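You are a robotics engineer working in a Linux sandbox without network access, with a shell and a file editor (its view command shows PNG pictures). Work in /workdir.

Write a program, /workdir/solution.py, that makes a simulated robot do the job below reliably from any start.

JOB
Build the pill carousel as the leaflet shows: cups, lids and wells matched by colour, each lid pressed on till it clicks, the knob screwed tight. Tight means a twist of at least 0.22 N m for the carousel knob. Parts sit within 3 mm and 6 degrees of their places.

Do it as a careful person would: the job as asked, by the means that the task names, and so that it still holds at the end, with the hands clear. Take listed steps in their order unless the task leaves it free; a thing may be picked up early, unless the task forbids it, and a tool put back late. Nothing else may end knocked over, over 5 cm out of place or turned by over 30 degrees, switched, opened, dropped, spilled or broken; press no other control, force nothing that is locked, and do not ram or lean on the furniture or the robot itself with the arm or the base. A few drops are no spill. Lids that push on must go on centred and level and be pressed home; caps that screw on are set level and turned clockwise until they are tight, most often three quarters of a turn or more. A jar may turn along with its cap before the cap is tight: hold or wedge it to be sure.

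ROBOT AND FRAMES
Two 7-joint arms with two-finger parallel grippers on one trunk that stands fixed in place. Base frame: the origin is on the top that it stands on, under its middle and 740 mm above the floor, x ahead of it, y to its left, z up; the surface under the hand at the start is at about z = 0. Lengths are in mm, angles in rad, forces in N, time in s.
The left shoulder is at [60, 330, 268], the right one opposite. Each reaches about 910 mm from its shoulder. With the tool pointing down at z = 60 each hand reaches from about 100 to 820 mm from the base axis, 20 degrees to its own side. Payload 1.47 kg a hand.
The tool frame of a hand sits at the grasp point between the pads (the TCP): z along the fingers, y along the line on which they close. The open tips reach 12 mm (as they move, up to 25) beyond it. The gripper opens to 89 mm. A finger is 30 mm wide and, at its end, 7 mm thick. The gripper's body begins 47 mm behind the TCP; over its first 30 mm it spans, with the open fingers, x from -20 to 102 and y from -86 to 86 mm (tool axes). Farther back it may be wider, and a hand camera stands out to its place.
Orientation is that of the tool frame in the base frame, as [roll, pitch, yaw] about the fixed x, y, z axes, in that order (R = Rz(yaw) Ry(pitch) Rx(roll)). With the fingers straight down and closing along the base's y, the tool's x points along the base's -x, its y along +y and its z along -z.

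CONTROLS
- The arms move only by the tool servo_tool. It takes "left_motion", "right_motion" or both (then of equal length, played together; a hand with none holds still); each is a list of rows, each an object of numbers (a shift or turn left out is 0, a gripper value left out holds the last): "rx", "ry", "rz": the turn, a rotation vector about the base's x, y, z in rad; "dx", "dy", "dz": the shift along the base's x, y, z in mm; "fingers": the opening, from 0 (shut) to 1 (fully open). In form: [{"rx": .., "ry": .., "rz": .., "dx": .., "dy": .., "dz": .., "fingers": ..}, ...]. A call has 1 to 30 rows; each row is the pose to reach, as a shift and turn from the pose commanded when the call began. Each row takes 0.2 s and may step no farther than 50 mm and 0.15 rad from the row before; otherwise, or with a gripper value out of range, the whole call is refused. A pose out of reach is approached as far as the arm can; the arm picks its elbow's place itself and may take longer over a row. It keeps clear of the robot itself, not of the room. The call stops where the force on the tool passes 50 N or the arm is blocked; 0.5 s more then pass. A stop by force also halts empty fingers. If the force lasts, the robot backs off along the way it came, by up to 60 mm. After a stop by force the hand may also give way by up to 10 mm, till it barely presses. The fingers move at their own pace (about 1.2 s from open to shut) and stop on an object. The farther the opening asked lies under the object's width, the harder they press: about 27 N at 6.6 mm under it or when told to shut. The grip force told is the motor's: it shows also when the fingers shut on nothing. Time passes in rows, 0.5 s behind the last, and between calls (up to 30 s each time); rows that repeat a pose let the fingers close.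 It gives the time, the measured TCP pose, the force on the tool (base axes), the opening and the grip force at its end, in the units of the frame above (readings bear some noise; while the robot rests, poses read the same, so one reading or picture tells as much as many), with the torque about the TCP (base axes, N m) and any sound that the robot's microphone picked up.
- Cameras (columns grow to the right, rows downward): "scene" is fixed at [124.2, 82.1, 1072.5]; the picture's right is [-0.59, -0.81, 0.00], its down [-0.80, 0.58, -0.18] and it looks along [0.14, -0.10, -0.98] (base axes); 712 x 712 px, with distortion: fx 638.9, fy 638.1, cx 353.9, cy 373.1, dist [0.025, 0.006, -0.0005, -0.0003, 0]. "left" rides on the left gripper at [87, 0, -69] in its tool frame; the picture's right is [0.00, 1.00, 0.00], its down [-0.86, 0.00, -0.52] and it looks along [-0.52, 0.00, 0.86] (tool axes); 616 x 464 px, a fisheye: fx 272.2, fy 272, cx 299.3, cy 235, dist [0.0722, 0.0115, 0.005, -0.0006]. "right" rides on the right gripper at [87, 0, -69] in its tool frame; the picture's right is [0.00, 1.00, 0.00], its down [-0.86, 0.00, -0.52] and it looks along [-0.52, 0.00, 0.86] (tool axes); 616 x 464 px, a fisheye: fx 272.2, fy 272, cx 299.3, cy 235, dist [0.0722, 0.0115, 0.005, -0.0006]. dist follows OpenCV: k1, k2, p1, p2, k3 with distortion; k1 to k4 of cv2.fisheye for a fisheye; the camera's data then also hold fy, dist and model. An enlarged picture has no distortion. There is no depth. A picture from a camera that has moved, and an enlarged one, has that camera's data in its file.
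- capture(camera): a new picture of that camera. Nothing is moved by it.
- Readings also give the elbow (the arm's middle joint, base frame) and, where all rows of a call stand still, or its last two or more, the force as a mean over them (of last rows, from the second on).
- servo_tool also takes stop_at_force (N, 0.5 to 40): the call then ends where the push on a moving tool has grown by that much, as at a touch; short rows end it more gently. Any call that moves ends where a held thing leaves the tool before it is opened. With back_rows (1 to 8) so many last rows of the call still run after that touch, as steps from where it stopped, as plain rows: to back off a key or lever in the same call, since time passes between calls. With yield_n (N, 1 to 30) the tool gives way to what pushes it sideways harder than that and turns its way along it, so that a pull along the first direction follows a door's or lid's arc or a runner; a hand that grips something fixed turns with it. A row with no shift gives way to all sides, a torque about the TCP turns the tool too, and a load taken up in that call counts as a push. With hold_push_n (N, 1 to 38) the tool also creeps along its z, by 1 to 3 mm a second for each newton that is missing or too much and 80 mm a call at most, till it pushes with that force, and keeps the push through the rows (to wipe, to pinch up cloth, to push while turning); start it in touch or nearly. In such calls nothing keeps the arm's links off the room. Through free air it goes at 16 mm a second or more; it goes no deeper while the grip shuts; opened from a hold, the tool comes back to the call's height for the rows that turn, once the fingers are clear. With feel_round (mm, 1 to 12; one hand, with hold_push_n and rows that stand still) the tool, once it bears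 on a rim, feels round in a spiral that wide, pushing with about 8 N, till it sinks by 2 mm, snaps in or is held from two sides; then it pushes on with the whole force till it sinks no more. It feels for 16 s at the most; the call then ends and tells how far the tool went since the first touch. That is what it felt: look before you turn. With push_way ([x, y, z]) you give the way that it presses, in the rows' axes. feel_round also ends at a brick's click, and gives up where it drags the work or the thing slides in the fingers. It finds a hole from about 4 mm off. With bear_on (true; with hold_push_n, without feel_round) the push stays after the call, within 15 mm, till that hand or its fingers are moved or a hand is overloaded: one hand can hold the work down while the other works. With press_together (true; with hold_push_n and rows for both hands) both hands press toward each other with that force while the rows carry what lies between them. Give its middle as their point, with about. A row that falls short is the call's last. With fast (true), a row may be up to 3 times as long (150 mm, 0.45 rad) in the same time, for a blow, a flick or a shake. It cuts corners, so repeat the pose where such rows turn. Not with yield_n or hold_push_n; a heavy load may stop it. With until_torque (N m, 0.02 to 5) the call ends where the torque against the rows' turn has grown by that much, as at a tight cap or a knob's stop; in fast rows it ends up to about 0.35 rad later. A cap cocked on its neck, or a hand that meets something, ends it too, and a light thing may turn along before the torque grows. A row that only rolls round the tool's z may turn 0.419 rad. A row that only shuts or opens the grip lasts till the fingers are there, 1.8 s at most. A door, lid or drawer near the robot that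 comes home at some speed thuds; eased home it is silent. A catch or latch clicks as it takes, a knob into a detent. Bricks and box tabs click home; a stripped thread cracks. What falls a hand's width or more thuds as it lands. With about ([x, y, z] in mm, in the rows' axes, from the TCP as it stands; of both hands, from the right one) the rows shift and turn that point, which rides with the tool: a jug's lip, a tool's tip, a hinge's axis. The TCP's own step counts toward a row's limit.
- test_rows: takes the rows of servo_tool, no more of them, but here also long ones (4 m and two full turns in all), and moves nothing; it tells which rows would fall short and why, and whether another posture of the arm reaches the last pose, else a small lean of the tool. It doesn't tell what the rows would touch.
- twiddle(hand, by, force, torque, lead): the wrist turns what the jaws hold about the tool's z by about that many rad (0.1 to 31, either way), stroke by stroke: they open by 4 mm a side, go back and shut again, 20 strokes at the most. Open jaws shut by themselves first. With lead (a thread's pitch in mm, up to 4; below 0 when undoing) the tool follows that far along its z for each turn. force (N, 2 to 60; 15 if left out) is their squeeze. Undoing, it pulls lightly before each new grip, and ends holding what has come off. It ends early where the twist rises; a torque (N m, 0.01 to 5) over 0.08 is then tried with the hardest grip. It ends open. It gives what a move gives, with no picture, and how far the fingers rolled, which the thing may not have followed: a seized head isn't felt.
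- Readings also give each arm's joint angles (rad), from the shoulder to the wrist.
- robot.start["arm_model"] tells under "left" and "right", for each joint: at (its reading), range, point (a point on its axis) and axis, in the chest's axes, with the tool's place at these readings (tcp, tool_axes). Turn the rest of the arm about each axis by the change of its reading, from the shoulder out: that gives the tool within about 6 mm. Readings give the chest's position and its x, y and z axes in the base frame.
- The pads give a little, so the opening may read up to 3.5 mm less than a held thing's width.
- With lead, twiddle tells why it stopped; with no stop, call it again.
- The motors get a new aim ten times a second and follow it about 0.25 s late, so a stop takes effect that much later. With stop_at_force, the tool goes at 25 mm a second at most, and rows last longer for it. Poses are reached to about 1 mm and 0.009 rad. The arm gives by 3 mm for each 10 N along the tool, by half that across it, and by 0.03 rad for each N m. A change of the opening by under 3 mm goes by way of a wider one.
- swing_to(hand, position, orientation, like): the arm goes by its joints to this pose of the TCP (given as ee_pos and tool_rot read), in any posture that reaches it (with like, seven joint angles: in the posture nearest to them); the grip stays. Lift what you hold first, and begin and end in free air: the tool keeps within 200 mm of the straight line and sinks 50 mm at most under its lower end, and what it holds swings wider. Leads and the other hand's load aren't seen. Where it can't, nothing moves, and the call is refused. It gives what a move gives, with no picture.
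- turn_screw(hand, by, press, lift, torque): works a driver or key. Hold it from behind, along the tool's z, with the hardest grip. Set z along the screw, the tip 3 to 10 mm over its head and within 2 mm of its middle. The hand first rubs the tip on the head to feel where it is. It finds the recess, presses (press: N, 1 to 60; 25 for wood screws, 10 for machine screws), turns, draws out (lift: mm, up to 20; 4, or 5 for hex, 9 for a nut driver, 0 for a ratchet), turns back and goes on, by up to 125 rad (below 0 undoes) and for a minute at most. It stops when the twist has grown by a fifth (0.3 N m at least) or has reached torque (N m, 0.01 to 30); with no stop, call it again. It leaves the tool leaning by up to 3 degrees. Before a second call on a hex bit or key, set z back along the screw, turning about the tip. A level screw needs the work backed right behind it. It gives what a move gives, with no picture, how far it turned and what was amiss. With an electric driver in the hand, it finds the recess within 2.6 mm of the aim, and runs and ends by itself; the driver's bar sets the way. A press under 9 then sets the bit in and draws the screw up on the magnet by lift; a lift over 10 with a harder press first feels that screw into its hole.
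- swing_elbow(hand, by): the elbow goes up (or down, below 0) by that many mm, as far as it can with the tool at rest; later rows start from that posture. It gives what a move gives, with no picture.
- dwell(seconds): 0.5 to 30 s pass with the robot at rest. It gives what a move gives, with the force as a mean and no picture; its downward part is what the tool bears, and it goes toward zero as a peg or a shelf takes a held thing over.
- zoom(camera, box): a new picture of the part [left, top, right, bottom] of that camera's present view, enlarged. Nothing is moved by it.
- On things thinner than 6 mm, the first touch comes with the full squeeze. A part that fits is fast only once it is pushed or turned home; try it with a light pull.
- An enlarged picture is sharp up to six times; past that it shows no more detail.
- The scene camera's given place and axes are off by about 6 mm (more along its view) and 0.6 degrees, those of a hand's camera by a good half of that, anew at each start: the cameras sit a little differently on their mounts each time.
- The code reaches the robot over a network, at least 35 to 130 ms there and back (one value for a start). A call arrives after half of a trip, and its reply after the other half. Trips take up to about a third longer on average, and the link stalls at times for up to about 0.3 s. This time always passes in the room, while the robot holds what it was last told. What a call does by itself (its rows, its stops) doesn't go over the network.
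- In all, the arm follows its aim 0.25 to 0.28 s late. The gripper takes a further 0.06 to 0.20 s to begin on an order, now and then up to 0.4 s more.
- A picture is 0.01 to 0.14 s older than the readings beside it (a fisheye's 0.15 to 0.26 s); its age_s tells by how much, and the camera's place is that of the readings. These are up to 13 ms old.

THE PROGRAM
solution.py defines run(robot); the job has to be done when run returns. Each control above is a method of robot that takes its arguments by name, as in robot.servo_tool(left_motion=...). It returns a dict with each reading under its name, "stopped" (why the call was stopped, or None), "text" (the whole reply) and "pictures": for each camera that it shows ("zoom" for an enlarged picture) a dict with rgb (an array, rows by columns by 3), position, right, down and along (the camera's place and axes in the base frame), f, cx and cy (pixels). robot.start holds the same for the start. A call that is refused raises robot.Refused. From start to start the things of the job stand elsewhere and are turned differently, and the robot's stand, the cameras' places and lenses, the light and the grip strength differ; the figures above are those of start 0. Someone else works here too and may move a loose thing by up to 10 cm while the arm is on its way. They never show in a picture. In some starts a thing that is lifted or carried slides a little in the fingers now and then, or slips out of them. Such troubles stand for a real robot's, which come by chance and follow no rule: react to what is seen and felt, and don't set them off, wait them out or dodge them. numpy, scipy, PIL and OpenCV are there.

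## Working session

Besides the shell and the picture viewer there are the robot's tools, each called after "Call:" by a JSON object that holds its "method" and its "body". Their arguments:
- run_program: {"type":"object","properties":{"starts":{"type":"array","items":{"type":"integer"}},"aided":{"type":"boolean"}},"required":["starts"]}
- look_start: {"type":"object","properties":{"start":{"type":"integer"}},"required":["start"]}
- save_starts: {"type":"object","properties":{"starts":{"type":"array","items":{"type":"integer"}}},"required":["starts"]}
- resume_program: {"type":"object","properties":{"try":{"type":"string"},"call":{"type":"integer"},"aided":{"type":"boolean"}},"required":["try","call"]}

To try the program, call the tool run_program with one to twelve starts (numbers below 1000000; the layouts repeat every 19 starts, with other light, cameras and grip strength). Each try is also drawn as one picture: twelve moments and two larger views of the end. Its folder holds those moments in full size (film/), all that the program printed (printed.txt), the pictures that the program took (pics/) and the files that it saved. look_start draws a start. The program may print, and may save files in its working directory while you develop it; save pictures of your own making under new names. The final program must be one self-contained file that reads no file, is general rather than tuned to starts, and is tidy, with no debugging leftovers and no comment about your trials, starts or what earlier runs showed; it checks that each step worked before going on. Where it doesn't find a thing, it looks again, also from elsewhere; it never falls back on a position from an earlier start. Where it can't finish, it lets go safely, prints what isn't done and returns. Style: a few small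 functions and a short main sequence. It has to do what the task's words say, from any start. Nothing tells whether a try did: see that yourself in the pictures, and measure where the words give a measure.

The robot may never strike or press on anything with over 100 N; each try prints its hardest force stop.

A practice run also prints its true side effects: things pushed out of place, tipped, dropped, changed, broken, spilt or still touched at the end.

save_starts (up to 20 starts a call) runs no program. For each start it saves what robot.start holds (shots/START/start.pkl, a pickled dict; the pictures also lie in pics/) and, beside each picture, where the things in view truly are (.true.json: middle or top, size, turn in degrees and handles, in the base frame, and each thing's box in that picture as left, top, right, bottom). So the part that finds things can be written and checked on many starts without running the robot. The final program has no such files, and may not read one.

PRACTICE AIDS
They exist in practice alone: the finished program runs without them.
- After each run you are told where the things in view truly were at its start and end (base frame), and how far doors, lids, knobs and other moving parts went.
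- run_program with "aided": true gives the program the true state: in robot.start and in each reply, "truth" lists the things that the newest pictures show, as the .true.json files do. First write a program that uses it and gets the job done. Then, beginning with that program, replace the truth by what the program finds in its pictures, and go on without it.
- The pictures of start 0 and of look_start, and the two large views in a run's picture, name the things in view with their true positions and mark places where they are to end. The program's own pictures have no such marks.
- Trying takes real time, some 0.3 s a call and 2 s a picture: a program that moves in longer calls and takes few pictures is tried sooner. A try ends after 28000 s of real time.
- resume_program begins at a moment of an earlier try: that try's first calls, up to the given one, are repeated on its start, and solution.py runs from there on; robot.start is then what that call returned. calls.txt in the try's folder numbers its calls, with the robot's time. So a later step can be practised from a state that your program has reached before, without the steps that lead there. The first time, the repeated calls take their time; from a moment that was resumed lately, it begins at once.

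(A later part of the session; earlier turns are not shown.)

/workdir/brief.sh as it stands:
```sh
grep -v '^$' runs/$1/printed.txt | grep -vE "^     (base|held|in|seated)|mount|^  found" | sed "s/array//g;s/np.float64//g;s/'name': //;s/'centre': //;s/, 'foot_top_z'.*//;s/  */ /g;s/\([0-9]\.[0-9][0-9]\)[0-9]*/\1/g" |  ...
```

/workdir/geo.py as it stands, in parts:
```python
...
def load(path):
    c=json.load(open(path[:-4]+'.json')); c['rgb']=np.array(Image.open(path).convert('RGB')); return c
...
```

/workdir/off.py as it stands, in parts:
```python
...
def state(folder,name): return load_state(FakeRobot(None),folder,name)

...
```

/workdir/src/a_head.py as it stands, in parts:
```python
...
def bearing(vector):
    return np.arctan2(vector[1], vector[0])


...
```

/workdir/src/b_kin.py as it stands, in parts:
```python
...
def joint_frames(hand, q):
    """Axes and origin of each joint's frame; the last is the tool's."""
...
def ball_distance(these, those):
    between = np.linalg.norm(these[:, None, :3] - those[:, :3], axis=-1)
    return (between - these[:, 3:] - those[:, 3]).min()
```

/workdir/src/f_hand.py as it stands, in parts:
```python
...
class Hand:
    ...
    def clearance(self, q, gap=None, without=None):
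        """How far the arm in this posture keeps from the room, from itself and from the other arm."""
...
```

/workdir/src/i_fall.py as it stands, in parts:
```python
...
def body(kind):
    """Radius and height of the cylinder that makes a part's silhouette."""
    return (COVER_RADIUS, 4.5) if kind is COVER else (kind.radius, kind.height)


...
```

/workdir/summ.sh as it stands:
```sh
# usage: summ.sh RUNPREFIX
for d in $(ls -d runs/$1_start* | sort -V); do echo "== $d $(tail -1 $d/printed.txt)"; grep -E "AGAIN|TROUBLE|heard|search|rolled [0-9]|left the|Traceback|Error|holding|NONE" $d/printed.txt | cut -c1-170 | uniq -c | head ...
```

Call:
{"method": "run_program", "body": {"starts": [64,69,83,88,93,85,75,76,77,78,79,80]}}

```text
start 64: the program ran to its end; ended at 1276 s after 507 calls; force stops 0; side effects: none; picture: runs/041_start64/film.png
truly, at the start (base frame, mm): carousel base middle [250.0, -20.0, 50.0], turned -90.0 degrees; red pill cup middle [-9.0, 216.0, 21.0], turned 0.0 degrees; orange pill cup middle [301.0, 130.0, 21.0], turned -105.0 degrees; yellow pill cup middle [241.0, 132.0, 21.0], turned -4.0 degrees; green pill cup middle [307.0, 292.0, 21.0], turned 145.0 degrees; blue pill cup middle [238.0, 216.0, 21.0], turned 26.0 degrees; purple pill cup middle [60.0, 107.0, 21.0], turned 150.0 degrees; pink pill cup middle [206.0, 293.0, 21.0], turned -78.0 degrees; grey pill cup middle [168.0, 185.0, 21.0], turned -43.0 degrees; spacer sleeve middle [414.0, -102.0, 26.0], turned -14.0 degrees; carousel cover middle [455.0, 205.0, 13.0], turned -84.0 degrees; red cup lid middle [180.0, -173.0, 7.0], turned -33.0 degrees; orange cup lid middle [205.0, -405.0, 7.0], turned -14.0 degrees; yellow cup lid middle [361.0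, -290.0, 7.0], turned -64.0 degrees; green cup lid middle [152.0, -280.0, 7.0], turned -103.0 degrees; blue cup lid middle [134.0, -431.0, 7.0], turned -139.0 degrees
truly, at the end (base frame, mm): carousel base middle [250.0, -20.0, 50.0], turned -91.0 degrees; red pill cup middle [183.0, -19.0, 35.0], turned 22.0 degrees; orange pill cup middle [203.0, 30.0, 35.0], turned -60.0 degrees; yellow pill cup middle [252.0, 49.0, 35.0], turned 17.0 degrees; green pill cup middle [299.0, 28.0, 35.0], turned 85.0 degrees; blue pill cup middle [318.0, -20.0, 35.0], turned -5.0 degrees; purple pill cup middle [298.0, -68.0, 35.0], turned -115.0 degrees; pink pill cup middle [249.0, -87.0, 35.0], turned -48.0 degrees; grey pill cup middle [202.0, -67.0, 35.0], turned -65.0 degrees; spacer sleeve middle [251.0, -20.0, 40.0], turned -5.0 degrees; carousel cover middle [251.0, -20.0, 78.0], turned 154.0 degrees; red cup lid middle [183.0, -19.0, 53.0], turned -117.0 degrees; orange cup lid middle [203.0, 30.0, 53.0], turned 56.0 degrees; yellow cup lid middle [252.0, 49.0, 53.0], turned -65.0 degrees; green cup lid middle [299.0, 28.0, 53.0], turned -3.0 degrees; blue cup lid middle [318.0, -20.0, 53.0], turned -10.0 degrees










































































































































































































































































































































































































































































































































































































































































































































































































































































































































































































































































































































































































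
























































































































































































































































































































































































































































































































































































































































































































































































































































































































































































































































































































































































































































































































































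END 1276.1 1504.7630960941315 19

start 69: the program ran to its end; ended at 1082 s after 446 calls; force stops 0; side effects: none; picture: runs/041_start69/film.png
truly, at the start (base frame, mm): carousel base middle [317.0, -178.0, 50.0], turned -92.0 degrees; red pill cup middle [401.0, 108.0, 21.0], turned -163.0 degrees; orange pill cup middle [465.0, 0.0, 21.0], turned 1.0 degrees; yellow pill cup middle [391.0, 42.0, 21.0], turned 11.0 degrees; green pill cup middle [506.0, 134.0, 21.0], turned 102.0 degrees; blue pill cup middle [326.0, 161.0, 21.0], turned 99.0 degrees; purple pill cup middle [205.0, -19.0, 21.0], turned 95.0 degrees; pink pill cup middle [503.0, 196.0, 21.0], turned -93.0 degrees; grey pill cup middle [282.0, 89.0, 21.0], turned -153.0 degrees; spacer sleeve middle [229.0, 167.0, 26.0], turned -172.0 degrees; carousel cover middle [653.0, 74.0, 13.0], turned -103.0 degrees; red cup lid middle [393.0, -330.0, 7.0], turned -81.0 degrees; orange cup lid middle [390.0, -557.0, 7.0], turned -8.0 degrees; yellow cup lid middle [517.0, -425.0, 7.0], turned -89.0 degrees; green cup lid middle [253.0, -331.0, 7.0], turned -101.0 degrees; blue cup lid middle [185.0, -415.0, 7.0], turned -51.0 degrees
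truly, at the end (base frame, mm): carousel base middle [317.0, -178.0, 50.0], turned -93.0 degrees; red pill cup middle [249.0, -174.0, 35.0], turned -154.0 degrees; orange pill cup middle [271.0, -127.0, 35.0], turned -20.0 degrees; yellow pill cup middle [320.0, -109.0, 35.0], turned -70.0 degrees; green pill cup middle [368.0, -132.0, 35.0], turned 161.0 degrees; blue pill cup middle [385.0, -181.0, 35.0], turned 109.0 degrees; purple pill cup middle [363.0, -228.0, 35.0], turned 55.0 degrees; pink pill cup middle [313.0, -246.0, 35.0], turned -174.0 degrees; grey pill cup middle [266.0, -224.0, 35.0], turned -104.0 degrees; spacer sleeve middle [317.0, -178.0, 40.0], turned 147.0 degrees; carousel cover middle [317.0, -178.0, 78.0], turned 154.0 degrees; red cup lid middle [249.0, -174.0, 53.0], turned -11.0 degrees; orange cup lid middle [271.0, -127.0, 53.0], turned 71.0 degrees; yellow cup lid middle [320.0, -109.0, 53.0], turned 50.0 degrees; green cup lid middle [368.0, -132.0, 53.0], turned -132.0 degrees; blue cup lid middle [385.0, -181.0, 53.0], turned 58.0 degrees























































































































































































































































































































































































































































































































































































































































































































































































































































































































































































































































































































































































































































































































































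












































































































































































































































































































































































































































































































































































































































































































































































































































































































































































































































































































































































































END 1082.1 1276.362821340561 19

start 83: the program ran to its end; ended at 1604 s after 672 calls; force stops 0; side effects: none; picture: runs/041_start83/film.png
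truly, at the start (base frame, mm): carousel base middle [250.0, -20.0, 50.0], turned -90.0 degrees; red pill cup middle [-9.0, 216.0, 21.0], turned 0.0 degrees; orange pill cup middle [301.0, 130.0, 21.0], turned -105.0 degrees; yellow pill cup middle [241.0, 132.0, 21.0], turned -4.0 degrees; green pill cup middle [307.0, 292.0, 21.0], turned 145.0 degrees; blue pill cup middle [238.0, 216.0, 21.0], turned 26.0 degrees; purple pill cup middle [60.0, 107.0, 21.0], turned 150.0 degrees; pink pill cup middle [206.0, 293.0, 21.0], turned -78.0 degrees; grey pill cup middle [168.0, 185.0, 21.0], turned -43.0 degrees; spacer sleeve middle [414.0, -102.0, 26.0], turned -14.0 degrees; carousel cover middle [455.0, 205.0, 13.0], turned -84.0 degrees; red cup lid middle [180.0, -173.0, 7.0], turned -33.0 degrees; orange cup lid middle [205.0, -405.0, 7.0], turned -14.0 degrees; yellow cup lid middle [361.0, -290.0, 7.0], turned -64.0 degrees; green cup lid middle [152.0, -280.0, 7.0], turned -103.0 degrees; blue cup lid middle [134.0, -431.0, 7.0], turned -139.0 degrees
truly, at the end (base frame, mm): carousel base middle [247.0, -18.0, 50.0], turned -90.0 degrees; red pill cup middle [180.0, -18.0, 35.0], turned 18.0 degrees; orange pill cup middle [200.0, 30.0, 35.0], turned -45.0 degrees; yellow pill cup middle [248.0, 49.0, 35.0], turned 16.0 degrees; green pill cup middle [296.0, 29.0, 35.0], turned 86.0 degrees; blue pill cup middle [316.0, -19.0, 35.0], turned 35.0 degrees; purple pill cup middle [296.0, -66.0, 35.0], turned -130.0 degrees; pink pill cup middle [247.0, -86.0, 35.0], turned -77.0 degrees; grey pill cup middle [199.0, -66.0, 35.0], turned -54.0 degrees; spacer sleeve middle [247.0, -19.0, 40.0], turned -4.0 degrees; carousel cover middle [247.0, -18.0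, 79.0], turned 156.0 degrees; red cup lid middle [180.0, -18.0, 53.0], turned -113.0 degrees; orange cup lid middle [200.0, 30.0, 53.0], turned 95.0 degrees; yellow cup lid middle [248.0, 49.0, 53.0], turned -64.0 degrees; green cup lid middle [296.0, 29.0, 53.0], turned 7.0 degrees; blue cup lid middle [316.0, -19.0, 53.0], turned -20.0 degrees



































































































































































































































































































































































































































































































































































































































































































































































































































































































































































































































































































































































































































































































































































































































































































































































































































































































































































































































































































































































































































































































































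































































































































































































































































































































































































































END 1603.7 1631.1782760620117 18

start 88: the program ran to its end; ended at 1323 s after 572 calls; force stops 0; side effects: none; picture: runs/041_start88/film.png
truly, at the start (base frame, mm): carousel base middle [317.0, -178.0, 50.0], turned -92.0 degrees; red pill cup middle [401.0, 108.0, 21.0], turned -163.0 degrees; orange pill cup middle [465.0, 0.0, 21.0], turned 1.0 degrees; yellow pill cup middle [391.0, 42.0, 21.0], turned 11.0 degrees; green pill cup middle [506.0, 134.0, 21.0], turned 102.0 degrees; blue pill cup middle [326.0, 161.0, 21.0], turned 99.0 degrees; purple pill cup middle [205.0, -19.0, 21.0], turned 95.0 degrees; pink pill cup middle [503.0, 196.0, 21.0], turned -93.0 degrees; grey pill cup middle [282.0, 89.0, 21.0], turned -153.0 degrees; spacer sleeve middle [229.0, 167.0, 26.0], turned -172.0 degrees; carousel cover middle [653.0, 74.0, 13.0], turned -103.0 degrees; red cup lid middle [393.0, -330.0, 7.0], turned -81.0 degrees; orange cup lid middle [390.0, -557.0, 7.0], turned -8.0 degrees; yellow cup lid middle [517.0, -425.0, 7.0], turned -89.0 degrees; green cup lid middle [253.0, -331.0, 7.0], turned -101.0 degrees; blue cup lid middle [185.0, -415.0, 7.0], turned -51.0 degrees
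truly, at the end (base frame, mm): carousel base middle [317.0, -178.0, 50.0], turned -93.0 degrees; red pill cup middle [249.0, -175.0, 35.0], turned -153.0 degrees; orange pill cup middle [271.0, -127.0, 35.0], turned -21.0 degrees; yellow pill cup middle [320.0, -109.0, 35.0], turned 47.0 degrees; green pill cup middle [367.0, -131.0, 35.0], turned 25.0 degrees; blue pill cup middle [385.0, -180.0, 35.0], turned 114.0 degrees; purple pill cup middle [363.0, -228.0, 35.0], turned 56.0 degrees; pink pill cup middle [313.0, -246.0, 35.0], turned -174.0 degrees; grey pill cup middle [266.0, -223.0, 35.0], turned -104.0 degrees; spacer sleeve middle [317.0, -178.0, 40.0], turned 148.0 degrees; carousel cover middle [317.0, -178.0, 78.0], turned 156.0 degrees; red cup lid middle [249.0, -175.0, 53.0], turned -1.0 degrees; orange cup lid middle [271.0, -127.0, 53.0], turned 71.0 degrees; yellow cup lid middle [320.0, -109.0, 53.0], turned 31.0 degrees; green cup lid middle [367.0, -131.0, 53.0], turned -142.0 degrees; blue cup lid middle [385.0, -180.0, 53.0], turned 67.0 degrees


























































































































































































































































































































































































































































































































































































































































































































































































































































































































































































































































































































































































































































































































































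








































































































































































































































































































































































































































































































































































































































































































































































































































































































































































































































































































































































































END 1323.4 1518.1157400608063 19

start 93: the program ran to its end; ended at 1148 s after 501 calls; force stops 0; side effects: none; picture: runs/041_start93/film.png
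truly, at the start (base frame, mm): carousel base middle [333.0, -258.0, 50.0], turned -88.0 degrees; red pill cup middle [137.0, 45.0, 21.0], turned -140.0 degrees; orange pill cup middle [437.0, -8.0, 21.0], turned 138.0 degrees; yellow pill cup middle [319.0, -97.0, 21.0], turned -85.0 degrees; green pill cup middle [370.0, 106.0, 21.0], turned -137.0 degrees; blue pill cup middle [315.0, -24.0, 21.0], turned -141.0 degrees; purple pill cup middle [145.0, -189.0, 21.0], turned -121.0 degrees; pink pill cup middle [407.0, -72.0, 21.0], turned -179.0 degrees; grey pill cup middle [208.0, -27.0, 21.0], turned -26.0 degrees; spacer sleeve middle [419.0, -404.0, 26.0], turned 54.0 degrees; carousel cover middle [616.0, 16.0, 13.0], turned 145.0 degrees; red cup lid middle [360.0, -423.0, 7.0], turned -102.0 degrees; orange cup lid middle [356.0, -585.0, 7.0], turned -71.0 degrees; yellow cup lid middle [463.0, -529.0, 7.0], turned 107.0 degrees; green cup lid middle [292.0, -435.0, 7.0], turned 155.0 degrees; blue cup lid middle [139.0, -561.0, 7.0], turned -153.0 degrees
truly, at the end (base frame, mm): carousel base middle [331.0, -257.0, 50.0], turned -88.0 degrees; red pill cup middle [264.0, -260.0, 35.0], turned -130.0 degrees; orange pill cup middle [282.0, -210.0, 35.0], turned 117.0 degrees; yellow pill cup middle [329.0, -190.0, 35.0], turned -146.0 degrees; green pill cup middle [378.0, -207.0, 35.0], turned -168.0 degrees; blue pill cup middle [400.0, -255.0, 35.0], turned -82.0 degrees; purple pill cup middle [381.0, -304.0, 35.0], turned -162.0 degrees; pink pill cup middle [334.0, -326.0, 35.0], turned 122.0 degrees; grey pill cup middle [285.0, -307.0, 35.0], turned -157.0 degrees; spacer sleeve middle [332.0, -257.0, 40.0], turned 83.0 degrees; carousel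 cover middle [332.0, -257.0, 78.0], turned 159.0 degrees; red cup lid middle [264.0, -260.0, 53.0], turned -10.0 degrees; orange cup lid middle [282.0, -210.0, 53.0], turned 2.0 degrees; yellow cup lid middle [329.0, -190.0, 53.0], turned -174.0 degrees; green cup lid middle [378.0, -207.0, 53.0], turned 145.0 degrees; blue cup lid middle [400.0, -255.0, 53.0], turned 17.0 degrees































































































































































































































































































































































































































































































































































































































































































































































































































































































































































































































































































































































































































































































































































































































































































































































































































































































































































































































































































































































































































































































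



































































































































































































































































































































































































































































END 1147.6 1326.7097516059875 19

start 85: the program ran to its end; ended at 1239 s after 505 calls; force stops 0; side effects: none; picture: runs/041_start85/film.png
truly, at the start (base frame, mm): carousel base middle [341.0, -178.0, 50.0], turned -92.0 degrees; red pill cup middle [131.0, 78.0, 21.0], turned 33.0 degrees; orange pill cup middle [452.0, 26.0, 21.0], turned -10.0 degrees; yellow pill cup middle [320.0, 0.0, 21.0], turned -24.0 degrees; green pill cup middle [461.0, 129.0, 21.0], turned -95.0 degrees; blue pill cup middle [434.0, -32.0, 21.0], turned -80.0 degrees; purple pill cup middle [193.0, -92.0, 21.0], turned -151.0 degrees; pink pill cup middle [350.0, 164.0, 21.0], turned -137.0 degrees; grey pill cup middle [356.0, 85.0, 21.0], turned -40.0 degrees; spacer sleeve middle [531.0, -135.0, 26.0], turned -66.0 degrees; carousel cover middle [643.0, 73.0, 13.0], turned 21.0 degrees; red cup lid middle [337.0, -327.0, 7.0], turned -93.0 degrees; orange cup lid middle [231.0, -400.0, 7.0], turned -69.0 degrees; yellow cup lid middle [411.0, -423.0, 7.0], turned -128.0 degrees; green cup lid middle [275.0, -335.0, 7.0], turned -90.0 degrees; blue cup lid middle [136.0, -431.0, 7.0], turned 139.0 degrees
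truly, at the end (base frame, mm): carousel base middle [341.0, -178.0, 50.0], turned -92.0 degrees; red pill cup middle [273.0, -176.0, 35.0], turned 13.0 degrees; orange pill cup middle [295.0, -128.0, 35.0], turned -27.0 degrees; yellow pill cup middle [343.0, -110.0, 35.0], turned -95.0 degrees; green pill cup middle [390.0, -131.0, 35.0], turned -164.0 degrees; blue pill cup middle [410.0, -181.0, 35.0], turned -51.0 degrees; purple pill cup middle [388.0, -228.0, 35.0], turned 169.0 degrees; pink pill cup middle [340.0, -246.0, 35.0], turned 132.0 degrees; grey pill cup middle [292.0, -225.0, 35.0], turned 19.0 degrees; spacer sleeve middle [342.0, -178.0, 40.0], turned -86.0 degrees; carousel cover middle [342.0, -178.0, 78.0], turned 155.0 degrees; red cup lid middle [273.0, -176.0, 53.0], turned -74.0 degrees; orange cup lid middle [295.0, -128.0, 53.0], turned -19.0 degrees; yellow cup lid middle [343.0, -110.0, 53.0], turned -105.0 degrees; green cup lid middle [390.0, -131.0, 53.0], turned -130.0 degrees; blue cup lid middle [410.0, -181.0, 53.0], turned -89.0 degrees






















































































































































































































































































































































































































































































































































































































































































































































































































































































































































































































































































































































































































































































































































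













































































































































































































































































































































































































































































































































































































































































































































































































































































































































































































































































































































































































END 1239.1 1430.573041677475 19

start 75: the program ran to its end; ended at 1069 s after 469 calls; force stops 0; side effects: none; picture: runs/041_start75/film.png
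truly, at the start (base frame, mm): carousel base middle [327.0, -72.0, 50.0], turned -88.0 degrees; red pill cup middle [288.0, 206.0, 21.0], turned -150.0 degrees; orange pill cup middle [462.0, 167.0, 21.0], turned -81.0 degrees; yellow pill cup middle [442.0, 84.0, 21.0], turned 104.0 degrees; green pill cup middle [459.0, 271.0, 21.0], turned -96.0 degrees; blue pill cup middle [364.0, 130.0, 21.0], turned -121.0 degrees; purple pill cup middle [231.0, 84.0, 21.0], turned 118.0 degrees; pink pill cup middle [385.0, 212.0, 21.0], turned -140.0 degrees; grey pill cup middle [218.0, 201.0, 21.0], turned -114.0 degrees; spacer sleeve middle [309.0, 278.0, 26.0], turned -51.0 degrees; carousel cover middle [635.0, 169.0, 13.0], turned 39.0 degrees; red cup lid middle [332.0, -235.0, 7.0], turned -85.0 degrees; orange cup lid middle [313.0, -401.0, 7.0], turned 117.0 degrees; yellow cup lid middle [407.0, -311.0, 7.0], turned -98.0 degrees; green cup lid middle [237.0, -260.0, 7.0], turned -141.0 degrees; blue cup lid middle [144.0, -432.0, 7.0], turned -32.0 degrees
truly, at the end (base frame, mm): carousel base middle [327.0, -72.0, 50.0], turned -88.0 degrees; red pill cup middle [259.0, -75.0, 35.0], turned 130.0 degrees; orange pill cup middle [277.0, -26.0, 35.0], turned 101.0 degrees; yellow pill cup middle [324.0, -4.0, 35.0], turned 115.0 degrees; green pill cup middle [373.0, -22.0, 35.0], turned -105.0 degrees; blue pill cup middle [395.0, -69.0, 35.0], turned -167.0 degrees; purple pill cup middle [377.0, -119.0, 35.0], turned -163.0 degrees; pink pill cup middle [330.0, -140.0, 35.0], turned -140.0 degrees; grey pill cup middle [281.0, -122.0, 35.0], turned -22.0 degrees; spacer sleeve middle [327.0, -72.0, 40.0], turned -102.0 degrees; carousel cover middle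 [327.0, -73.0, 78.0], turned 160.0 degrees; red cup lid middle [259.0, -75.0, 53.0], turned -25.0 degrees; orange cup lid middle [277.0, -26.0, 53.0], turned 167.0 degrees; yellow cup lid middle [324.0, -4.0, 53.0], turned -138.0 degrees; green cup lid middle [373.0, -22.0, 53.0], turned -121.0 degrees; blue cup lid middle [395.0, -69.0, 53.0], turned 112.0 degrees















































































































































































































































































































































































































































































































































































































































































































































































































































































































































































































































































































































































































































































































































































































































































































































































































































































































































































































































































































































































































































































































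



















































































































































































































































































































































































































































END 1069.4 1301.6557831764221 19

start 76: the program ran to its end; ended at 1159 s after 492 calls; force stops 0; side effects: none; picture: runs/041_start76/film.png
truly, at the start (base frame, mm): carousel base middle [345.0, -71.0, 50.0], turned -92.0 degrees; red pill cup middle [139.0, 234.0, 21.0], turned 34.0 degrees; orange pill cup middle [453.0, 241.0, 21.0], turned 56.0 degrees; yellow pill cup middle [427.0, 150.0, 21.0], turned -79.0 degrees; green pill cup middle [333.0, 305.0, 21.0], turned 80.0 degrees; blue pill cup middle [303.0, 86.0, 21.0], turned -69.0 degrees; purple pill cup middle [187.0, 19.0, 21.0], turned -49.0 degrees; pink pill cup middle [339.0, 230.0, 21.0], turned -120.0 degrees; grey pill cup middle [205.0, 177.0, 21.0], turned -68.0 degrees; spacer sleeve middle [426.0, 72.0, 26.0], turned -103.0 degrees; carousel cover middle [651.0, 213.0, 13.0], turned 114.0 degrees; red cup lid middle [321.0, -248.0, 7.0], turned -90.0 degrees; orange cup lid middle [259.0, -318.0, 7.0], turned 105.0 degrees; yellow cup lid middle [387.0, -228.0, 7.0], turned -67.0 degrees; green cup lid middle [226.0, -246.0, 7.0], turned -155.0 degrees; blue cup lid middle [271.0, -391.0, 7.0], turned 24.0 degrees
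truly, at the end (base frame, mm): carousel base middle [345.0, -71.0, 50.0], turned -93.0 degrees; red pill cup middle [277.0, -67.0, 35.0], turned -38.0 degrees; orange pill cup middle [299.0, -21.0, 35.0], turned 85.0 degrees; yellow pill cup middle [348.0, -2.0, 35.0], turned -78.0 degrees; green pill cup middle [396.0, -25.0, 35.0], turned 69.0 degrees; blue pill cup middle [413.0, -74.0, 35.0], turned -130.0 degrees; purple pill cup middle [391.0, -121.0, 35.0], turned 40.0 degrees; pink pill cup middle [341.0, -140.0, 35.0], turned -121.0 degrees; grey pill cup middle [295.0, -117.0, 35.0], turned -140.0 degrees; spacer sleeve middle [345.0, -71.0, 40.0], turned -114.0 degrees; carousel cover middle [345.0, -71.0, 78.0], turned 155.0 degrees; red cup lid middle [277.0, -67.0, 53.0], turned -30.0 degrees; orange cup lid middle [299.0, -21.0, 53.0], turned 75.0 degrees; yellow cup lid middle [348.0, -2.0, 53.0], turned -77.0 degrees; green cup lid middle [396.0, -25.0, 53.0], turned -126.0 degrees; blue cup lid middle [413.0, -74.0, 53.0], turned 123.0 degrees





































































































































































































































































































































































































































































































































































































































































































































































































































































































































































































































































































































































































































































































































































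





























































































































































































































































































































































































































































































































































































































































































































































































































































































































































































































































































































































































END 1158.6 1367.1412606239319 19

start 77: the program ran to its end; ended at 1301 s after 550 calls; force stops 0; side effects: none; picture: runs/041_start77/film.png
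truly, at the start (base frame, mm): carousel base middle [336.0, 14.0, 50.0], turned -91.0 degrees; red pill cup middle [314.0, 416.0, 21.0], turned 5.0 degrees; orange pill cup middle [453.0, 194.0, 21.0], turned -136.0 degrees; yellow pill cup middle [374.0, 183.0, 21.0], turned 102.0 degrees; green pill cup middle [433.0, 282.0, 21.0], turned -89.0 degrees; blue pill cup middle [287.0, 282.0, 21.0], turned 142.0 degrees; purple pill cup middle [165.0, 107.0, 21.0], turned -95.0 degrees; pink pill cup middle [354.0, 321.0, 21.0], turned 122.0 degrees; grey pill cup middle [196.0, 269.0, 21.0], turned -165.0 degrees; spacer sleeve middle [397.0, 402.0, 26.0], turned -17.0 degrees; carousel cover middle [622.0, 268.0, 13.0], turned 35.0 degrees; red cup lid middle [325.0, -151.0, 7.0], turned -101.0 degrees; orange cup lid middle [368.0, -362.0, 7.0], turned 45.0 degrees; yellow cup lid middle [473.0, -212.0, 7.0], turned -145.0 degrees; green cup lid middle [155.0, -43.0, 7.0], turned 98.0 degrees; blue cup lid middle [210.0, -296.0, 7.0], turned -84.0 degrees
truly, at the end (base frame, mm): carousel base middle [332.0, 13.0, 50.0], turned -92.0 degrees; red pill cup middle [265.0, 16.0, 35.0], turned -107.0 degrees; orange pill cup middle [287.0, 63.0, 35.0], turned 123.0 degrees; yellow pill cup middle [336.0, 81.0, 35.0], turned 101.0 degrees; green pill cup middle [382.0, 58.0, 35.0], turned -100.0 degrees; blue pill cup middle [401.0, 10.0, 35.0], turned 55.0 degrees; purple pill cup middle [379.0, -38.0, 35.0], turned -16.0 degrees; pink pill cup middle [329.0, -55.0, 35.0], turned 103.0 degrees; grey pill cup middle [283.0, -34.0, 35.0], turned -177.0 degrees; spacer sleeve middle [333.0, 12.0, 40.0], turned -6.0 degrees; carousel cover middle [332.0, 12.0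, 78.0], turned 155.0 degrees; red cup lid middle [265.0, 16.0, 53.0], turned -52.0 degrees; orange cup lid middle [287.0, 63.0, 53.0], turned 104.0 degrees; yellow cup lid middle [336.0, 81.0, 53.0], turned -26.0 degrees; green cup lid middle [382.0, 58.0, 53.0], turned 137.0 degrees; blue cup lid middle [401.0, 10.0, 53.0], turned -78.0 degrees



































































































































































































































































































































































































































































































































































































































































































































































































































































































































































































































































































































































































































































































































































































































































































































































































































































































































































































































































































































































































































































































































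































































































































































































































































































































































































































END 1301.4 1454.8296933174133 19

start 78: the program ran to its end; ended at 1015 s after 424 calls; force stops 0; side effects: none; picture: runs/041_start78/film.png
truly, at the start (base frame, mm): carousel base middle [370.0, -20.0, 50.0], turned -90.0 degrees; red pill cup middle [158.0, 244.0, 21.0], turned 133.0 degrees; orange pill cup middle [483.0, 196.0, 21.0], turned -141.0 degrees; yellow pill cup middle [400.0, 128.0, 21.0], turned 123.0 degrees; green pill cup middle [308.0, 363.0, 21.0], turned 80.0 degrees; blue pill cup middle [411.0, 240.0, 21.0], turned -42.0 degrees; purple pill cup middle [324.0, 195.0, 21.0], turned 176.0 degrees; pink pill cup middle [464.0, 354.0, 21.0], turned 73.0 degrees; grey pill cup middle [230.0, 167.0, 21.0], turned -57.0 degrees; spacer sleeve middle [506.0, 260.0, 26.0], turned 151.0 degrees; carousel cover middle [645.0, 210.0, 13.0], turned -99.0 degrees; red cup lid middle [336.0, -190.0, 7.0], turned -96.0 degrees; orange cup lid middle [349.0, -365.0, 7.0], turned 72.0 degrees; yellow cup lid middle [477.0, -261.0, 7.0], turned -169.0 degrees; green cup lid middle [258.0, -231.0, 7.0], turned -84.0 degrees; blue cup lid middle [274.0, -415.0, 7.0], turned -53.0 degrees
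truly, at the end (base frame, mm): carousel base middle [368.0, -20.0, 50.0], turned -90.0 degrees; red pill cup middle [301.0, -20.0, 35.0], turned 74.0 degrees; orange pill cup middle [320.0, 29.0, 35.0], turned -100.0 degrees; yellow pill cup middle [368.0, 49.0, 35.0], turned 134.0 degrees; green pill cup middle [416.0, 28.0, 35.0], turned 50.0 degrees; blue pill cup middle [436.0, -19.0, 35.0], turned -100.0 degrees; purple pill cup middle [417.0, -68.0, 35.0], turned -135.0 degrees; pink pill cup middle [369.0, -87.0, 35.0], turned 152.0 degrees; grey pill cup middle [320.0, -67.0, 35.0], turned -87.0 degrees; spacer sleeve middle [369.0, -20.0, 40.0], turned 110.0 degrees; carousel cover middle [369.0, -20.0, 78.0], turned 157.0 degrees; red cup lid middle [301.0, -20.0, 53.0], turned -46.0 degrees; orange cup lid middle [320.0, 29.0, 53.0], turned 121.0 degrees; yellow cup lid middle [368.0, 49.0, 53.0], turned 151.0 degrees; green cup lid middle [416.0, 28.0, 53.0], turned -75.0 degrees; blue cup lid middle [436.0, -19.0, 53.0], turned 26.0 degrees













































































































































































































































































































































































































































































































































































































































































































































































































































































































































































































































































































































































































































































































































































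





















































































































































































































































































































































































































































































































































































































































































































































































































































































































































































































































































































































































END 1015.3 1226.1190776824951 19

start 79: the program ran to its end; ended at 1128 s after 458 calls; force stops 0; side effects: none; picture: runs/041_start79/film.png
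truly, at the start (base frame, mm): carousel base middle [360.0, -63.0, 50.0], turned -88.0 degrees; red pill cup middle [238.0, 236.0, 21.0], turned -1.0 degrees; orange pill cup middle [441.0, 118.0, 21.0], turned -146.0 degrees; yellow pill cup middle [352.0, 91.0, 21.0], turned 137.0 degrees; green pill cup middle [453.0, 267.0, 21.0], turned -168.0 degrees; blue pill cup middle [331.0, 152.0, 21.0], turned -70.0 degrees; purple pill cup middle [173.0, -28.0, 21.0], turned -82.0 degrees; pink pill cup middle [413.0, 189.0, 21.0], turned 17.0 degrees; grey pill cup middle [240.0, 112.0, 21.0], turned -171.0 degrees; spacer sleeve middle [99.0, 45.0, 26.0], turned 3.0 degrees; carousel cover middle [643.0, 156.0, 13.0], turned 44.0 degrees; red cup lid middle [312.0, -210.0, 7.0], turned -86.0 degrees; orange cup lid middle [377.0, -388.0, 7.0], turned -79.0 degrees; yellow cup lid middle [516.0, -240.0, 7.0], turned -93.0 degrees; green cup lid middle [187.0, -171.0, 7.0], turned 54.0 degrees; blue cup lid middle [118.0, -439.0, 7.0], turned -44.0 degrees
truly, at the end (base frame, mm): carousel base middle [358.0, -61.0, 50.0], turned -88.0 degrees; red pill cup middle [290.0, -63.0, 35.0], turned 26.0 degrees; orange pill cup middle [308.0, -15.0, 35.0], turned -94.0 degrees; yellow pill cup middle [356.0, 7.0, 35.0], turned 155.0 degrees; green pill cup middle [405.0, -12.0, 35.0], turned -179.0 degrees; blue pill cup middle [427.0, -60.0, 35.0], turned -111.0 degrees; purple pill cup middle [408.0, -109.0, 35.0], turned 6.0 degrees; pink pill cup middle [360.0, -129.0, 35.0], turned 25.0 degrees; grey pill cup middle [311.0, -111.0, 35.0], turned 170.0 degrees; spacer sleeve middle [358.0, -62.0, 40.0], turned 13.0 degrees; carousel cover middle [358.0, -62.0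, 78.0], turned 160.0 degrees; red cup lid middle [290.0, -63.0, 53.0], turned -32.0 degrees; orange cup lid middle [308.0, -15.0, 53.0], turned -28.0 degrees; yellow cup lid middle [356.0, 7.0, 53.0], turned -74.0 degrees; green cup lid middle [405.0, -12.0, 53.0], turned 23.0 degrees; blue cup lid middle [427.0, -60.0, 53.0], turned 115.0 degrees

































































































































































































































































































































































































































































































































































































































































































































































































































































































































































































































































































































































































































































































































































































































































































































































































































































































































































































































































































































































































































































































































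


































































































































































































































































































































































































































END 1128.2 1319.993310213089 19

start 80: the program ran to its end; ended at 1063 s after 435 calls; force stops 0; side effects: none; picture: runs/041_start80/film.png
truly, at the start (base frame, mm): carousel base middle [381.0, 36.0, 50.0], turned -91.0 degrees; red pill cup middle [147.0, 409.0, 21.0], turned 29.0 degrees; orange pill cup middle [462.0, 232.0, 21.0], turned 86.0 degrees; yellow pill cup middle [292.0, 194.0, 21.0], turned -107.0 degrees; green pill cup middle [403.0, 336.0, 21.0], turned -36.0 degrees; blue pill cup middle [387.0, 265.0, 21.0], turned -96.0 degrees; purple pill cup middle [226.0, 152.0, 21.0], turned -121.0 degrees; pink pill cup middle [305.0, 387.0, 21.0], turned -21.0 degrees; grey pill cup middle [185.0, 302.0, 21.0], turned -153.0 degrees; spacer sleeve middle [470.0, 421.0, 26.0], turned 118.0 degrees; carousel cover middle [641.0, 288.0, 13.0], turned 46.0 degrees; red cup lid middle [356.0, -127.0, 7.0], turned -122.0 degrees; orange cup lid middle [334.0, -319.0, 7.0], turned 117.0 degrees; yellow cup lid middle [450.0, -197.0, 7.0], turned -103.0 degrees; green cup lid middle [162.0, -49.0, 7.0], turned -167.0 degrees; blue cup lid middle [189.0, -351.0, 7.0], turned 149.0 degrees
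truly, at the end (base frame, mm): carousel base middle [381.0, 36.0, 50.0], turned -91.0 degrees; red pill cup middle [313.0, 38.0, 35.0], turned -122.0 degrees; orange pill cup middle [333.0, 86.0, 35.0], turned 116.0 degrees; yellow pill cup middle [382.0, 104.0, 35.0], turned -97.0 degrees; green pill cup middle [430.0, 84.0, 35.0], turned -56.0 degrees; blue pill cup middle [450.0, 36.0, 35.0], turned 164.0 degrees; purple pill cup middle [428.0, -12.0, 35.0], turned -51.0 degrees; pink pill cup middle [380.0, -32.0, 35.0], turned -51.0 degrees; grey pill cup middle [333.0, -12.0, 35.0], turned 148.0 degrees; spacer sleeve middle [381.0, 36.0, 40.0], turned 138.0 degrees; carousel cover middle [381.0, 36.0, 78.0], turned 156.0 degrees; red cup lid middle [313.0, 38.0, 53.0], turned -72.0 degrees; orange cup lid middle [333.0, 86.0, 53.0], turned 167.0 degrees; yellow cup lid middle [382.0, 104.0, 53.0], turned -62.0 degrees; green cup lid middle [430.0, 84.0, 53.0], turned -126.0 degrees; blue cup lid middle [450.0, 36.0, 53.0], turned 90.0 degrees

















































































































































































































































































































































































































































































































































































































































































































































































































































































































































































































































































































































































































































































































































































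


















































































































































































































































































































































































































































































































































































































































































































































































































































































































































































































































































































































































END 1062.8 1266.986391544342 19
```

```bash
cd /workdir; sh brief.sh 041_start83 190 | sed -n '/state 18/,$p'; sh summ.sh 041 | grep -v holding
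```

```text
-- call 530 state 18
 > 1170.7 servo_tool right hand out of reach, approached as far as the arm can: row 18 (row 18: the arm would meet the robot's body; short by 5.0 mm and 0.0 rad)
AGAIN the fingers did not get down
 > 1193.5 servo_tool right hand out of reach, approached as far as the arm can: row 19 (row 19: the arm would meet the robot's body; short by 6.0 mm and 0.0 rad)
AGAIN the fingers did not get down
 > 1216.5 servo_tool right hand out of reach, approached as far as the arm can: row 19 (row 19: the arm would meet the robot's body; short by 6.0 mm and 0.0 rad)
AGAIN the fingers did not get down
 > 1336.6 servo_tool right hand out of reach, approached as far as the arm can: row 19 (row 19: the arm would meet the robot's body; short by 6.0 mm and 0.0 rad)
AGAIN the fingers did not get down
 > 1361.0 servo_tool right hand out of reach, approached as far as the arm can: row 19 (row 19: the arm would meet the robot's body; short by 6.0 mm and 0.0 rad)
AGAIN the fingers did not get down
 > 1386.4 servo_tool right hand out of reach, approached as far as the arm can: row 19 (row 19: the arm would meet the robot's body; short by 6.0 mm and 0.0 rad)
AGAIN the fingers did not get down
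 > 1495.7 servo_tool right hand out of reach, approached as far as the arm can: row 19 (row 19: the arm would meet the robot's body; short by 6.0 mm and 0.0 rad)
AGAIN the fingers did not get down
 > 1523.1 servo_tool right hand out of reach, approached as far as the arm can: row 19 (row 19: the arm would meet the robot's body; short by 6.0 mm and 0.0 rad)
AGAIN the fingers did not get down
 > 1551.2 servo_tool right hand out of reach, approached as far as the arm can: row 19 (row 19: the arm would meet the robot's body; short by 6.0 mm and 0.0 rad)
AGAIN the fingers did not get down
 > 1581.3 servo_tool right hand out of reach, approached as far as the arm can: row 19 (row 19: the arm would meet the robot's body; short by 5.0 mm and 0.0 rad)
AGAIN the fingers did not get down
TROUBLE the black knob could not be fitted: the fingers did not get down
END 1603.7 1631.17 18
== runs/041_start64 END 1276.1 1504.7630960941315 19
      2 AGAIN the fingers did not get down
      1   rolled 38.083 True True [250.9 -19.7 121.6]
== runs/041_start69 END 1082.1 1276.362821340561 19
      1   rolled 37.263000000000005 True True [ 316.9 -178.   121.8]
== runs/041_start75 END 1069.4 1301.6557831764221 19
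      1    > 168.2 swing_to heard: thud
      1    > 168.2 swing_to stopped (left hand): the held thing left the tool; the commanded pose is now the measured one
      1 AGAIN the orange cup is not in the fingers
      1 AGAIN the orange cup is not where it was
      1   rolled 37.001 True True [327.  -72.3 122.9]
== runs/041_start76 END 1158.6 1367.1412606239319 19
      1 AGAIN the orange lid is not where it was
      1 AGAIN the white cover does not sit right
      1   rolled 37.838 True True [344.8 -70.7 125.4]
== runs/041_start77 END 1301.4 1454.8296933174133 19
      1 AGAIN the orange cup is not where it was
      1    > 749.4 servo_tool heard: thud
      1    > 750.5 swing_to stopped (left hand): the held thing left the tool; the commanded pose is now the measured one
      1 AGAIN the white sleeve is not in the fingers
      1 AGAIN the white sleeve has slid in the fingers
      1 AGAIN the white cover does not sit right
      1 AGAIN the white cover has slid in the fingers
      1   rolled 37.769 True True [332.6  12.5 124.6]
== runs/041_start78 END 1015.3 1226.1190776824951 19
      1   rolled 37.646 True True [367.8 -20.6 124.1]
== runs/041_start79 END 1128.2 1319.993310213089 19
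      1 AGAIN the black knob has slid in the fingers
      1   rolled 38.293 True True [357.9 -61.1 126.8]
== runs/041_start80 END 1062.8 1266.986391544342 19
      1   rolled 37.838 True True [381.5  36.1 122. ]
== runs/041_start83 END 1603.7 1631.1782760620117 18
      1    > 385.7 swing_to heard: thud
      1 AGAIN the pink cup is not in the fingers
      1    > 387.7 swing_to stopped (left hand): the held thing left the tool; the commanded pose is now the measured one
      1 AGAIN the white cover does not go home
     10 AGAIN the fingers did not get down
      1 TROUBLE the black knob could not be fitted: the fingers did not get down
== runs/041_start85 END 1239.1 1430.573041677475 19
      1 AGAIN the grey lid has slid in the fingers
      1 AGAIN the pink lid has slid in the fingers
      1   rolled 37.246 True True [ 341.  -178.4  124.3]
== runs/041_start88 END 1323.4 1518.1157400608063 19
      1 AGAIN the green cup is not where it was
      1    > 210.8 swing_to heard: thud
      1    > 210.8 swing_to stopped (right hand): the held thing left the tool; the commanded pose is now the measured one
      1 AGAIN the yellow cup is not in the fingers
      1 AGAIN the pink lid has slid in the fingers
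      1   rolled 38.118 True True [ 315.6 -177.3  122.1]
== runs/041_start93 END 1147.6 1326.7097516059875 19
      1    > 520.9 servo_tool stopped in row 8 (right hand): the held thing left the tool; the commanded pose is now the measured one
      1 AGAIN the red lid is not in the fingers
      1   rolled 37.246 True True [ 330.9 -257.2  124.2]
```

```bash
cd /workdir; export OMP_NUM_THREADS=1; sh brief.sh 041_start64 190 | sed -n '/state 18/,$p'; cat > t47.py <<'EOF'
from off import *
job=state('041_start83',18); R,L=job.hands
def terms(h,q,gap=None):
    balls, others = h.balls(q, gap), h.other.balls(h.other.rest)
    c = ball_distance(balls[33:], np.r_[balls[:3], others[:3]]) - 22
    k=np.unravel_index((np.linalg.norm(balls[33:,None,:3]-balls[:12,:3],axis=-1)-balls[33:,3:]-balls[:12,3]).argmin(),(len(balls)-33,12))
    balls[:33, 3] += 8; body = balls[6:][balls[6:, 3] > 10]
    return np.array([job.room.clearance(balls[6:],job.parts[-1]),(body[:, 2] - body[:, 3]).min() - 3,ball_distance(balls[27:], balls[:12]) + 2, ball_distance(balls[18:27], balls[:9]) + 4,ball_distance(balls, others) - 5,c]),int(k[0]),int(k[1])
for run in '041_start83','041_start64':
    D=pickle.load(open(f'runs/{run}/views.pkl','rb'))
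    for m in D['moves']:
        name,t,shift,turn,n,opt,c0,q0,p1,q1,st,f=m
        if np.linalg.norm(p1[:2]-(30,-236))<40 and p1[2]<120:
            A=joint_frames(R,q1)[-1][0]
            print(run[-2:],t,'goal',c0+shift,'got',p1,q1,'yaw %.2f tilt %.2f'%(bearing(-A[:,0]),np.arcsin(A[2,0])),*terms(R,q1,47))
EOF
python t47.py
```

```text
-- call 454 state 18
 > 979.3 servo_tool right hand out of reach, approached as far as the arm can: row 19 (row 19: the arm would meet the robot's body; short by 7.0 mm and 0.0 rad)
AGAIN the fingers did not get down
 > 1004.6 servo_tool right hand out of reach, approached as far as the arm can: row 19 (row 19: the arm would meet the robot's body; short by 6.0 mm and 0.0 rad)
AGAIN the fingers did not get down
1038 take the black knob right [ 29.08 -236.41 0. 0. 0. 0. ] (0.81, 0.08) tilt -0.45 gap 33.0 grip Grip(foot=([12.35, 0. , 31.79]), yaw=(1.57), tilt=(-0.45), width=33.4)
1068 take the black knob right [ 305.76 -207.79 0. -0.87 0. 0. ] (0.69, 0.43) tilt 0.00 gap 33.9 grip Grip(foot=([ 0.45, -0. , 30. ]), yaw=(2.26), tilt=(-1.83e-16), width=33.4)
 holding 15 -0.65 [0.9 2.66 1.96] [-1.9 2.9 15.4]
 > 1155.1 twiddle fingers rolled: 17.62
 > 1155.1 twiddle strokes: 7
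 > 1218.4 twiddle fingers rolled: 16.40
 > 1218.4 twiddle strokes: 6
 > 1254.0 twiddle fingers rolled: 4.04
 > 1254.0 twiddle strokes: 4
 > 1254.0 twiddle stopped: the twist at the wrist rose to the torque asked for
 rolled 38.08 True True [250.9 -19.7 121.6]
 > 1266.7 twiddle fingers rolled: 0.01
 > 1266.7 twiddle strokes: 2
 > 1266.7 twiddle stopped: the twist at the wrist rose to the torque asked for
-- call 506 state 19
END 1276.1 1504.76 19
83 1170.7 goal [  28.25 -232.97   88.44] got [  28.7 -232.9  108.6] [ 1.7  -0.62  0.34  2.94  0.09  1.4  -0.23] yaw -1.05 tilt -0.60 [  6.32  89.67  21.43  46.77 259.62   5.43] 12 0
83 1172.2 goal [  28.7 -232.9  108.6] got [  28.7 -232.9  108.6] [ 1.7  -0.62  0.34  2.94  0.09  1.4  -0.23] yaw -1.05 tilt -0.60 [  6.32  89.67  21.43  46.77 259.62   5.43] 12 0
83 1193.5 goal [  28.25 -232.97   88.44] got [  28.8 -233.3  107.1] [ 2.31 -0.62 -0.34  2.94 -0.2   1.41  0.09] yaw -1.04 tilt -0.60 [  7.42  88.49  20.53  87.57 260.73   4.53] 12 0
83 1195.1 goal [  28.8 -233.3  107.1] got [  28.8 -233.3  107. ] [ 2.31 -0.62 -0.34  2.94 -0.2   1.41  0.09] yaw -1.04 tilt -0.60 [  7.42  88.49  20.53  87.57 260.73   4.53] 12 0
83 1216.5 goal [  28.25 -232.97   88.44] got [  28.9 -233.3  107. ] [ 1.68 -0.63  0.35  2.95  0.1   1.39 -0.24] yaw -1.05 tilt -0.60 [  6.95  88.37  20.36  44.41 260.23   4.36] 12 0
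83 1218.0 goal [  28.9 -233.3  107. ] got [  28.9 -233.3  107. ] [ 1.68 -0.63  0.35  2.95  0.1   1.39 -0.24] yaw -1.05 tilt -0.60 [  6.95  88.37  20.36  44.41 260.23   4.36] 12 0
83 1336.6 goal [  28.25 -232.97   88.44] got [  28.7 -232.9  105.8] [ 2.3  -0.62 -0.33  2.94 -0.2   1.4   0.09] yaw -1.05 tilt -0.60 [  7.05  87.4   20.81  87.59 260.48   4.81] 12 0
83 1338.2 goal [  28.7 -232.9  105.8] got [  28.7 -232.9  105.8] [ 2.3  -0.62 -0.33  2.94 -0.2   1.4   0.09] yaw -1.05 tilt -0.60 [  7.05  87.4   20.81  87.59 260.48   4.81] 12 0
83 1361.0 goal [  28.25 -232.97   88.44] got [  28.1 -233.1  106. ] [ 1.69 -0.62  0.35  2.95  0.1   1.39 -0.23] yaw -1.05 tilt -0.60 [  7.61  87.59  20.51  44.48 261.05   4.51] 12 0
83 1362.6 goal [  28.1 -233.1  106. ] got [  28.1 -233.1  106. ] [ 1.69 -0.62  0.35  2.95  0.1   1.39 -0.23] yaw -1.05 tilt -0.60 [  7.61  87.59  20.51  44.48 261.05   4.51] 12 0
83 1386.4 goal [  28.25 -232.97   88.44] got [  28.2 -233.3  106.4] [ 2.3  -0.62 -0.33  2.94 -0.19  1.4   0.09] yaw -1.05 tilt -0.60 [  7.62  88.33  21.22  87.57 260.98   5.22] 12 0
83 1387.9 goal [  28.2 -233.3  106.4] got [  28.2 -233.3  106.4] [ 2.3  -0.62 -0.33  2.94 -0.19  1.4   0.09] yaw -1.05 tilt -0.60 [  7.62  88.33  21.22  87.57 260.98   5.22] 12 0
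83 1495.7 goal [  28.25 -232.97   88.44] got [  28.6 -233.3  107. ] [ 1.68 -0.62  0.36  2.95  0.1   1.39 -0.24] yaw -1.04 tilt -0.60 [  6.96  87.78  20.17  44.34 260.39   4.17] 12 0
83 1497.2 goal [  28.6 -233.3  107. ] got [  28.6 -233.1  105.8] [ 1.68 -0.62  0.36  2.95  0.11  1.39 -0.24] yaw -1.04 tilt -0.60 [  6.9   87.52  20.83  44.27 260.36   4.83] 12 0
83 1523.1 goal [  28.25 -232.97   88.44] got [  28.2 -232.9  106.4] [ 2.3  -0.62 -0.33  2.94 -0.2   1.4   0.09] yaw -1.04 tilt -0.60 [  6.89  88.06  21.2   87.78 260.26   5.2 ] 12 0
83 1524.7 goal [  28.2 -232.9  106.4] got [  28.2 -232.9  106.4] [ 2.3  -0.62 -0.33  2.94 -0.2   1.4   0.09] yaw -1.04 tilt -0.60 [  6.89  88.06  21.2   87.78 260.26   5.2 ] 12 0
83 1551.2 goal [  28.25 -232.97   88.44] got [  28.6 -232.4  106.5] [ 2.29 -0.61 -0.33  2.94 -0.19  1.4   0.08] yaw -1.04 tilt -0.60 [  6.37  87.58  20.91  87.84 259.77   4.91] 12 0
83 1552.8 goal [  28.6 -232.4  106.5] got [  28.7 -232.9  106.3] [ 2.29 -0.62 -0.33  2.94 -0.19  1.4   0.08] yaw -1.04 tilt -0.60 [  6.59  87.67  20.87  87.54 259.96   4.87] 12 0
83 1581.3 goal [  28.25 -232.97   88.44] got [  28.1 -233.1  106.3] [ 1.68 -0.62  0.36  2.94  0.1   1.39 -0.24] yaw -1.04 tilt -0.60 [  6.73  87.53  20.88  44.68 260.24   4.88] 12 0
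83 1582.9 goal [  28.1 -233.1  106.3] got [  28.1 -233.2  106.3] [ 1.68 -0.62  0.36  2.94  0.1   1.39 -0.24] yaw -1.04 tilt -0.60 [  6.73  87.53  20.88  44.68 260.24   4.88] 12 0
64 979.3 goal [  28.25 -230.97   88.44] got [  27.6 -230.5  107. ] [ 1.66 -0.61  0.37  2.94  0.11  1.39 -0.24] yaw -1.05 tilt -0.60 [  4.33  88.37  23.36  45.03 257.78   7.36] 12 0
64 980.9 goal [  27.6 -230.5  107. ] got [  27.7 -230.5  107. ] [ 1.66 -0.61  0.37  2.94  0.11  1.39 -0.24] yaw -1.05 tilt -0.60 [  4.33  88.37  23.36  45.03 257.78   7.36] 12 0
64 1004.6 goal [  28.25 -230.97   88.44] got [  28.9 -229.7  104.2] [ 2.3  -0.59 -0.34  2.94 -0.2   1.39  0.08] yaw -1.05 tilt -0.60 [  2.98  85.26  22.37  89.52 256.68   6.37] 12 0
64 1006.2 goal [  28.9 -229.7  104.2] got [  28.5 -229.6  104.1] [ 2.3  -0.59 -0.34  2.94 -0.2   1.39  0.08] yaw -1.05 tilt -0.60 [  3.23  84.88  22.21  89.52 256.99   6.21] 12 0
64 1031.4 goal [  30.   -231.3    88.32] got [  29.7 -230.9   87.8] [ 2.66 -1.36 -1.17  3.   -0.77  1.68  0.95] yaw -1.57 tilt -0.45 [ 25.07  85.8   17.37  71.52 254.19   1.37] 0 0
64 1035.0 goal [  29.08 -233.71   53.32] got [  29.3 -233.    53.9] [ 2.66 -1.28 -1.32  3.04 -0.92  1.57  0.93] yaw -1.57 tilt -0.45 [ 26.91  51.45  18.64  63.01 260.41   2.64] 0 0
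64 1036.5 goal [  29.08 -233.71   34.32] got [  29.2 -233.8   33.9] [ 2.68 -1.24 -1.44  3.05 -1.02  1.51  0.94] yaw -1.57 tilt -0.46 [ 13.41  31.58  19.1   60.94 263.89   3.1 ] 25 1
64 1037.9 goal [  29.08 -233.71   34.32] got [  29.2 -233.7   34. ] [ 2.68 -1.24 -1.43  3.05 -1.02  1.51  0.94] yaw -1.57 tilt -0.45 [ 13.6   32.39  18.67  59.95 265.46   2.67] 25 1
```

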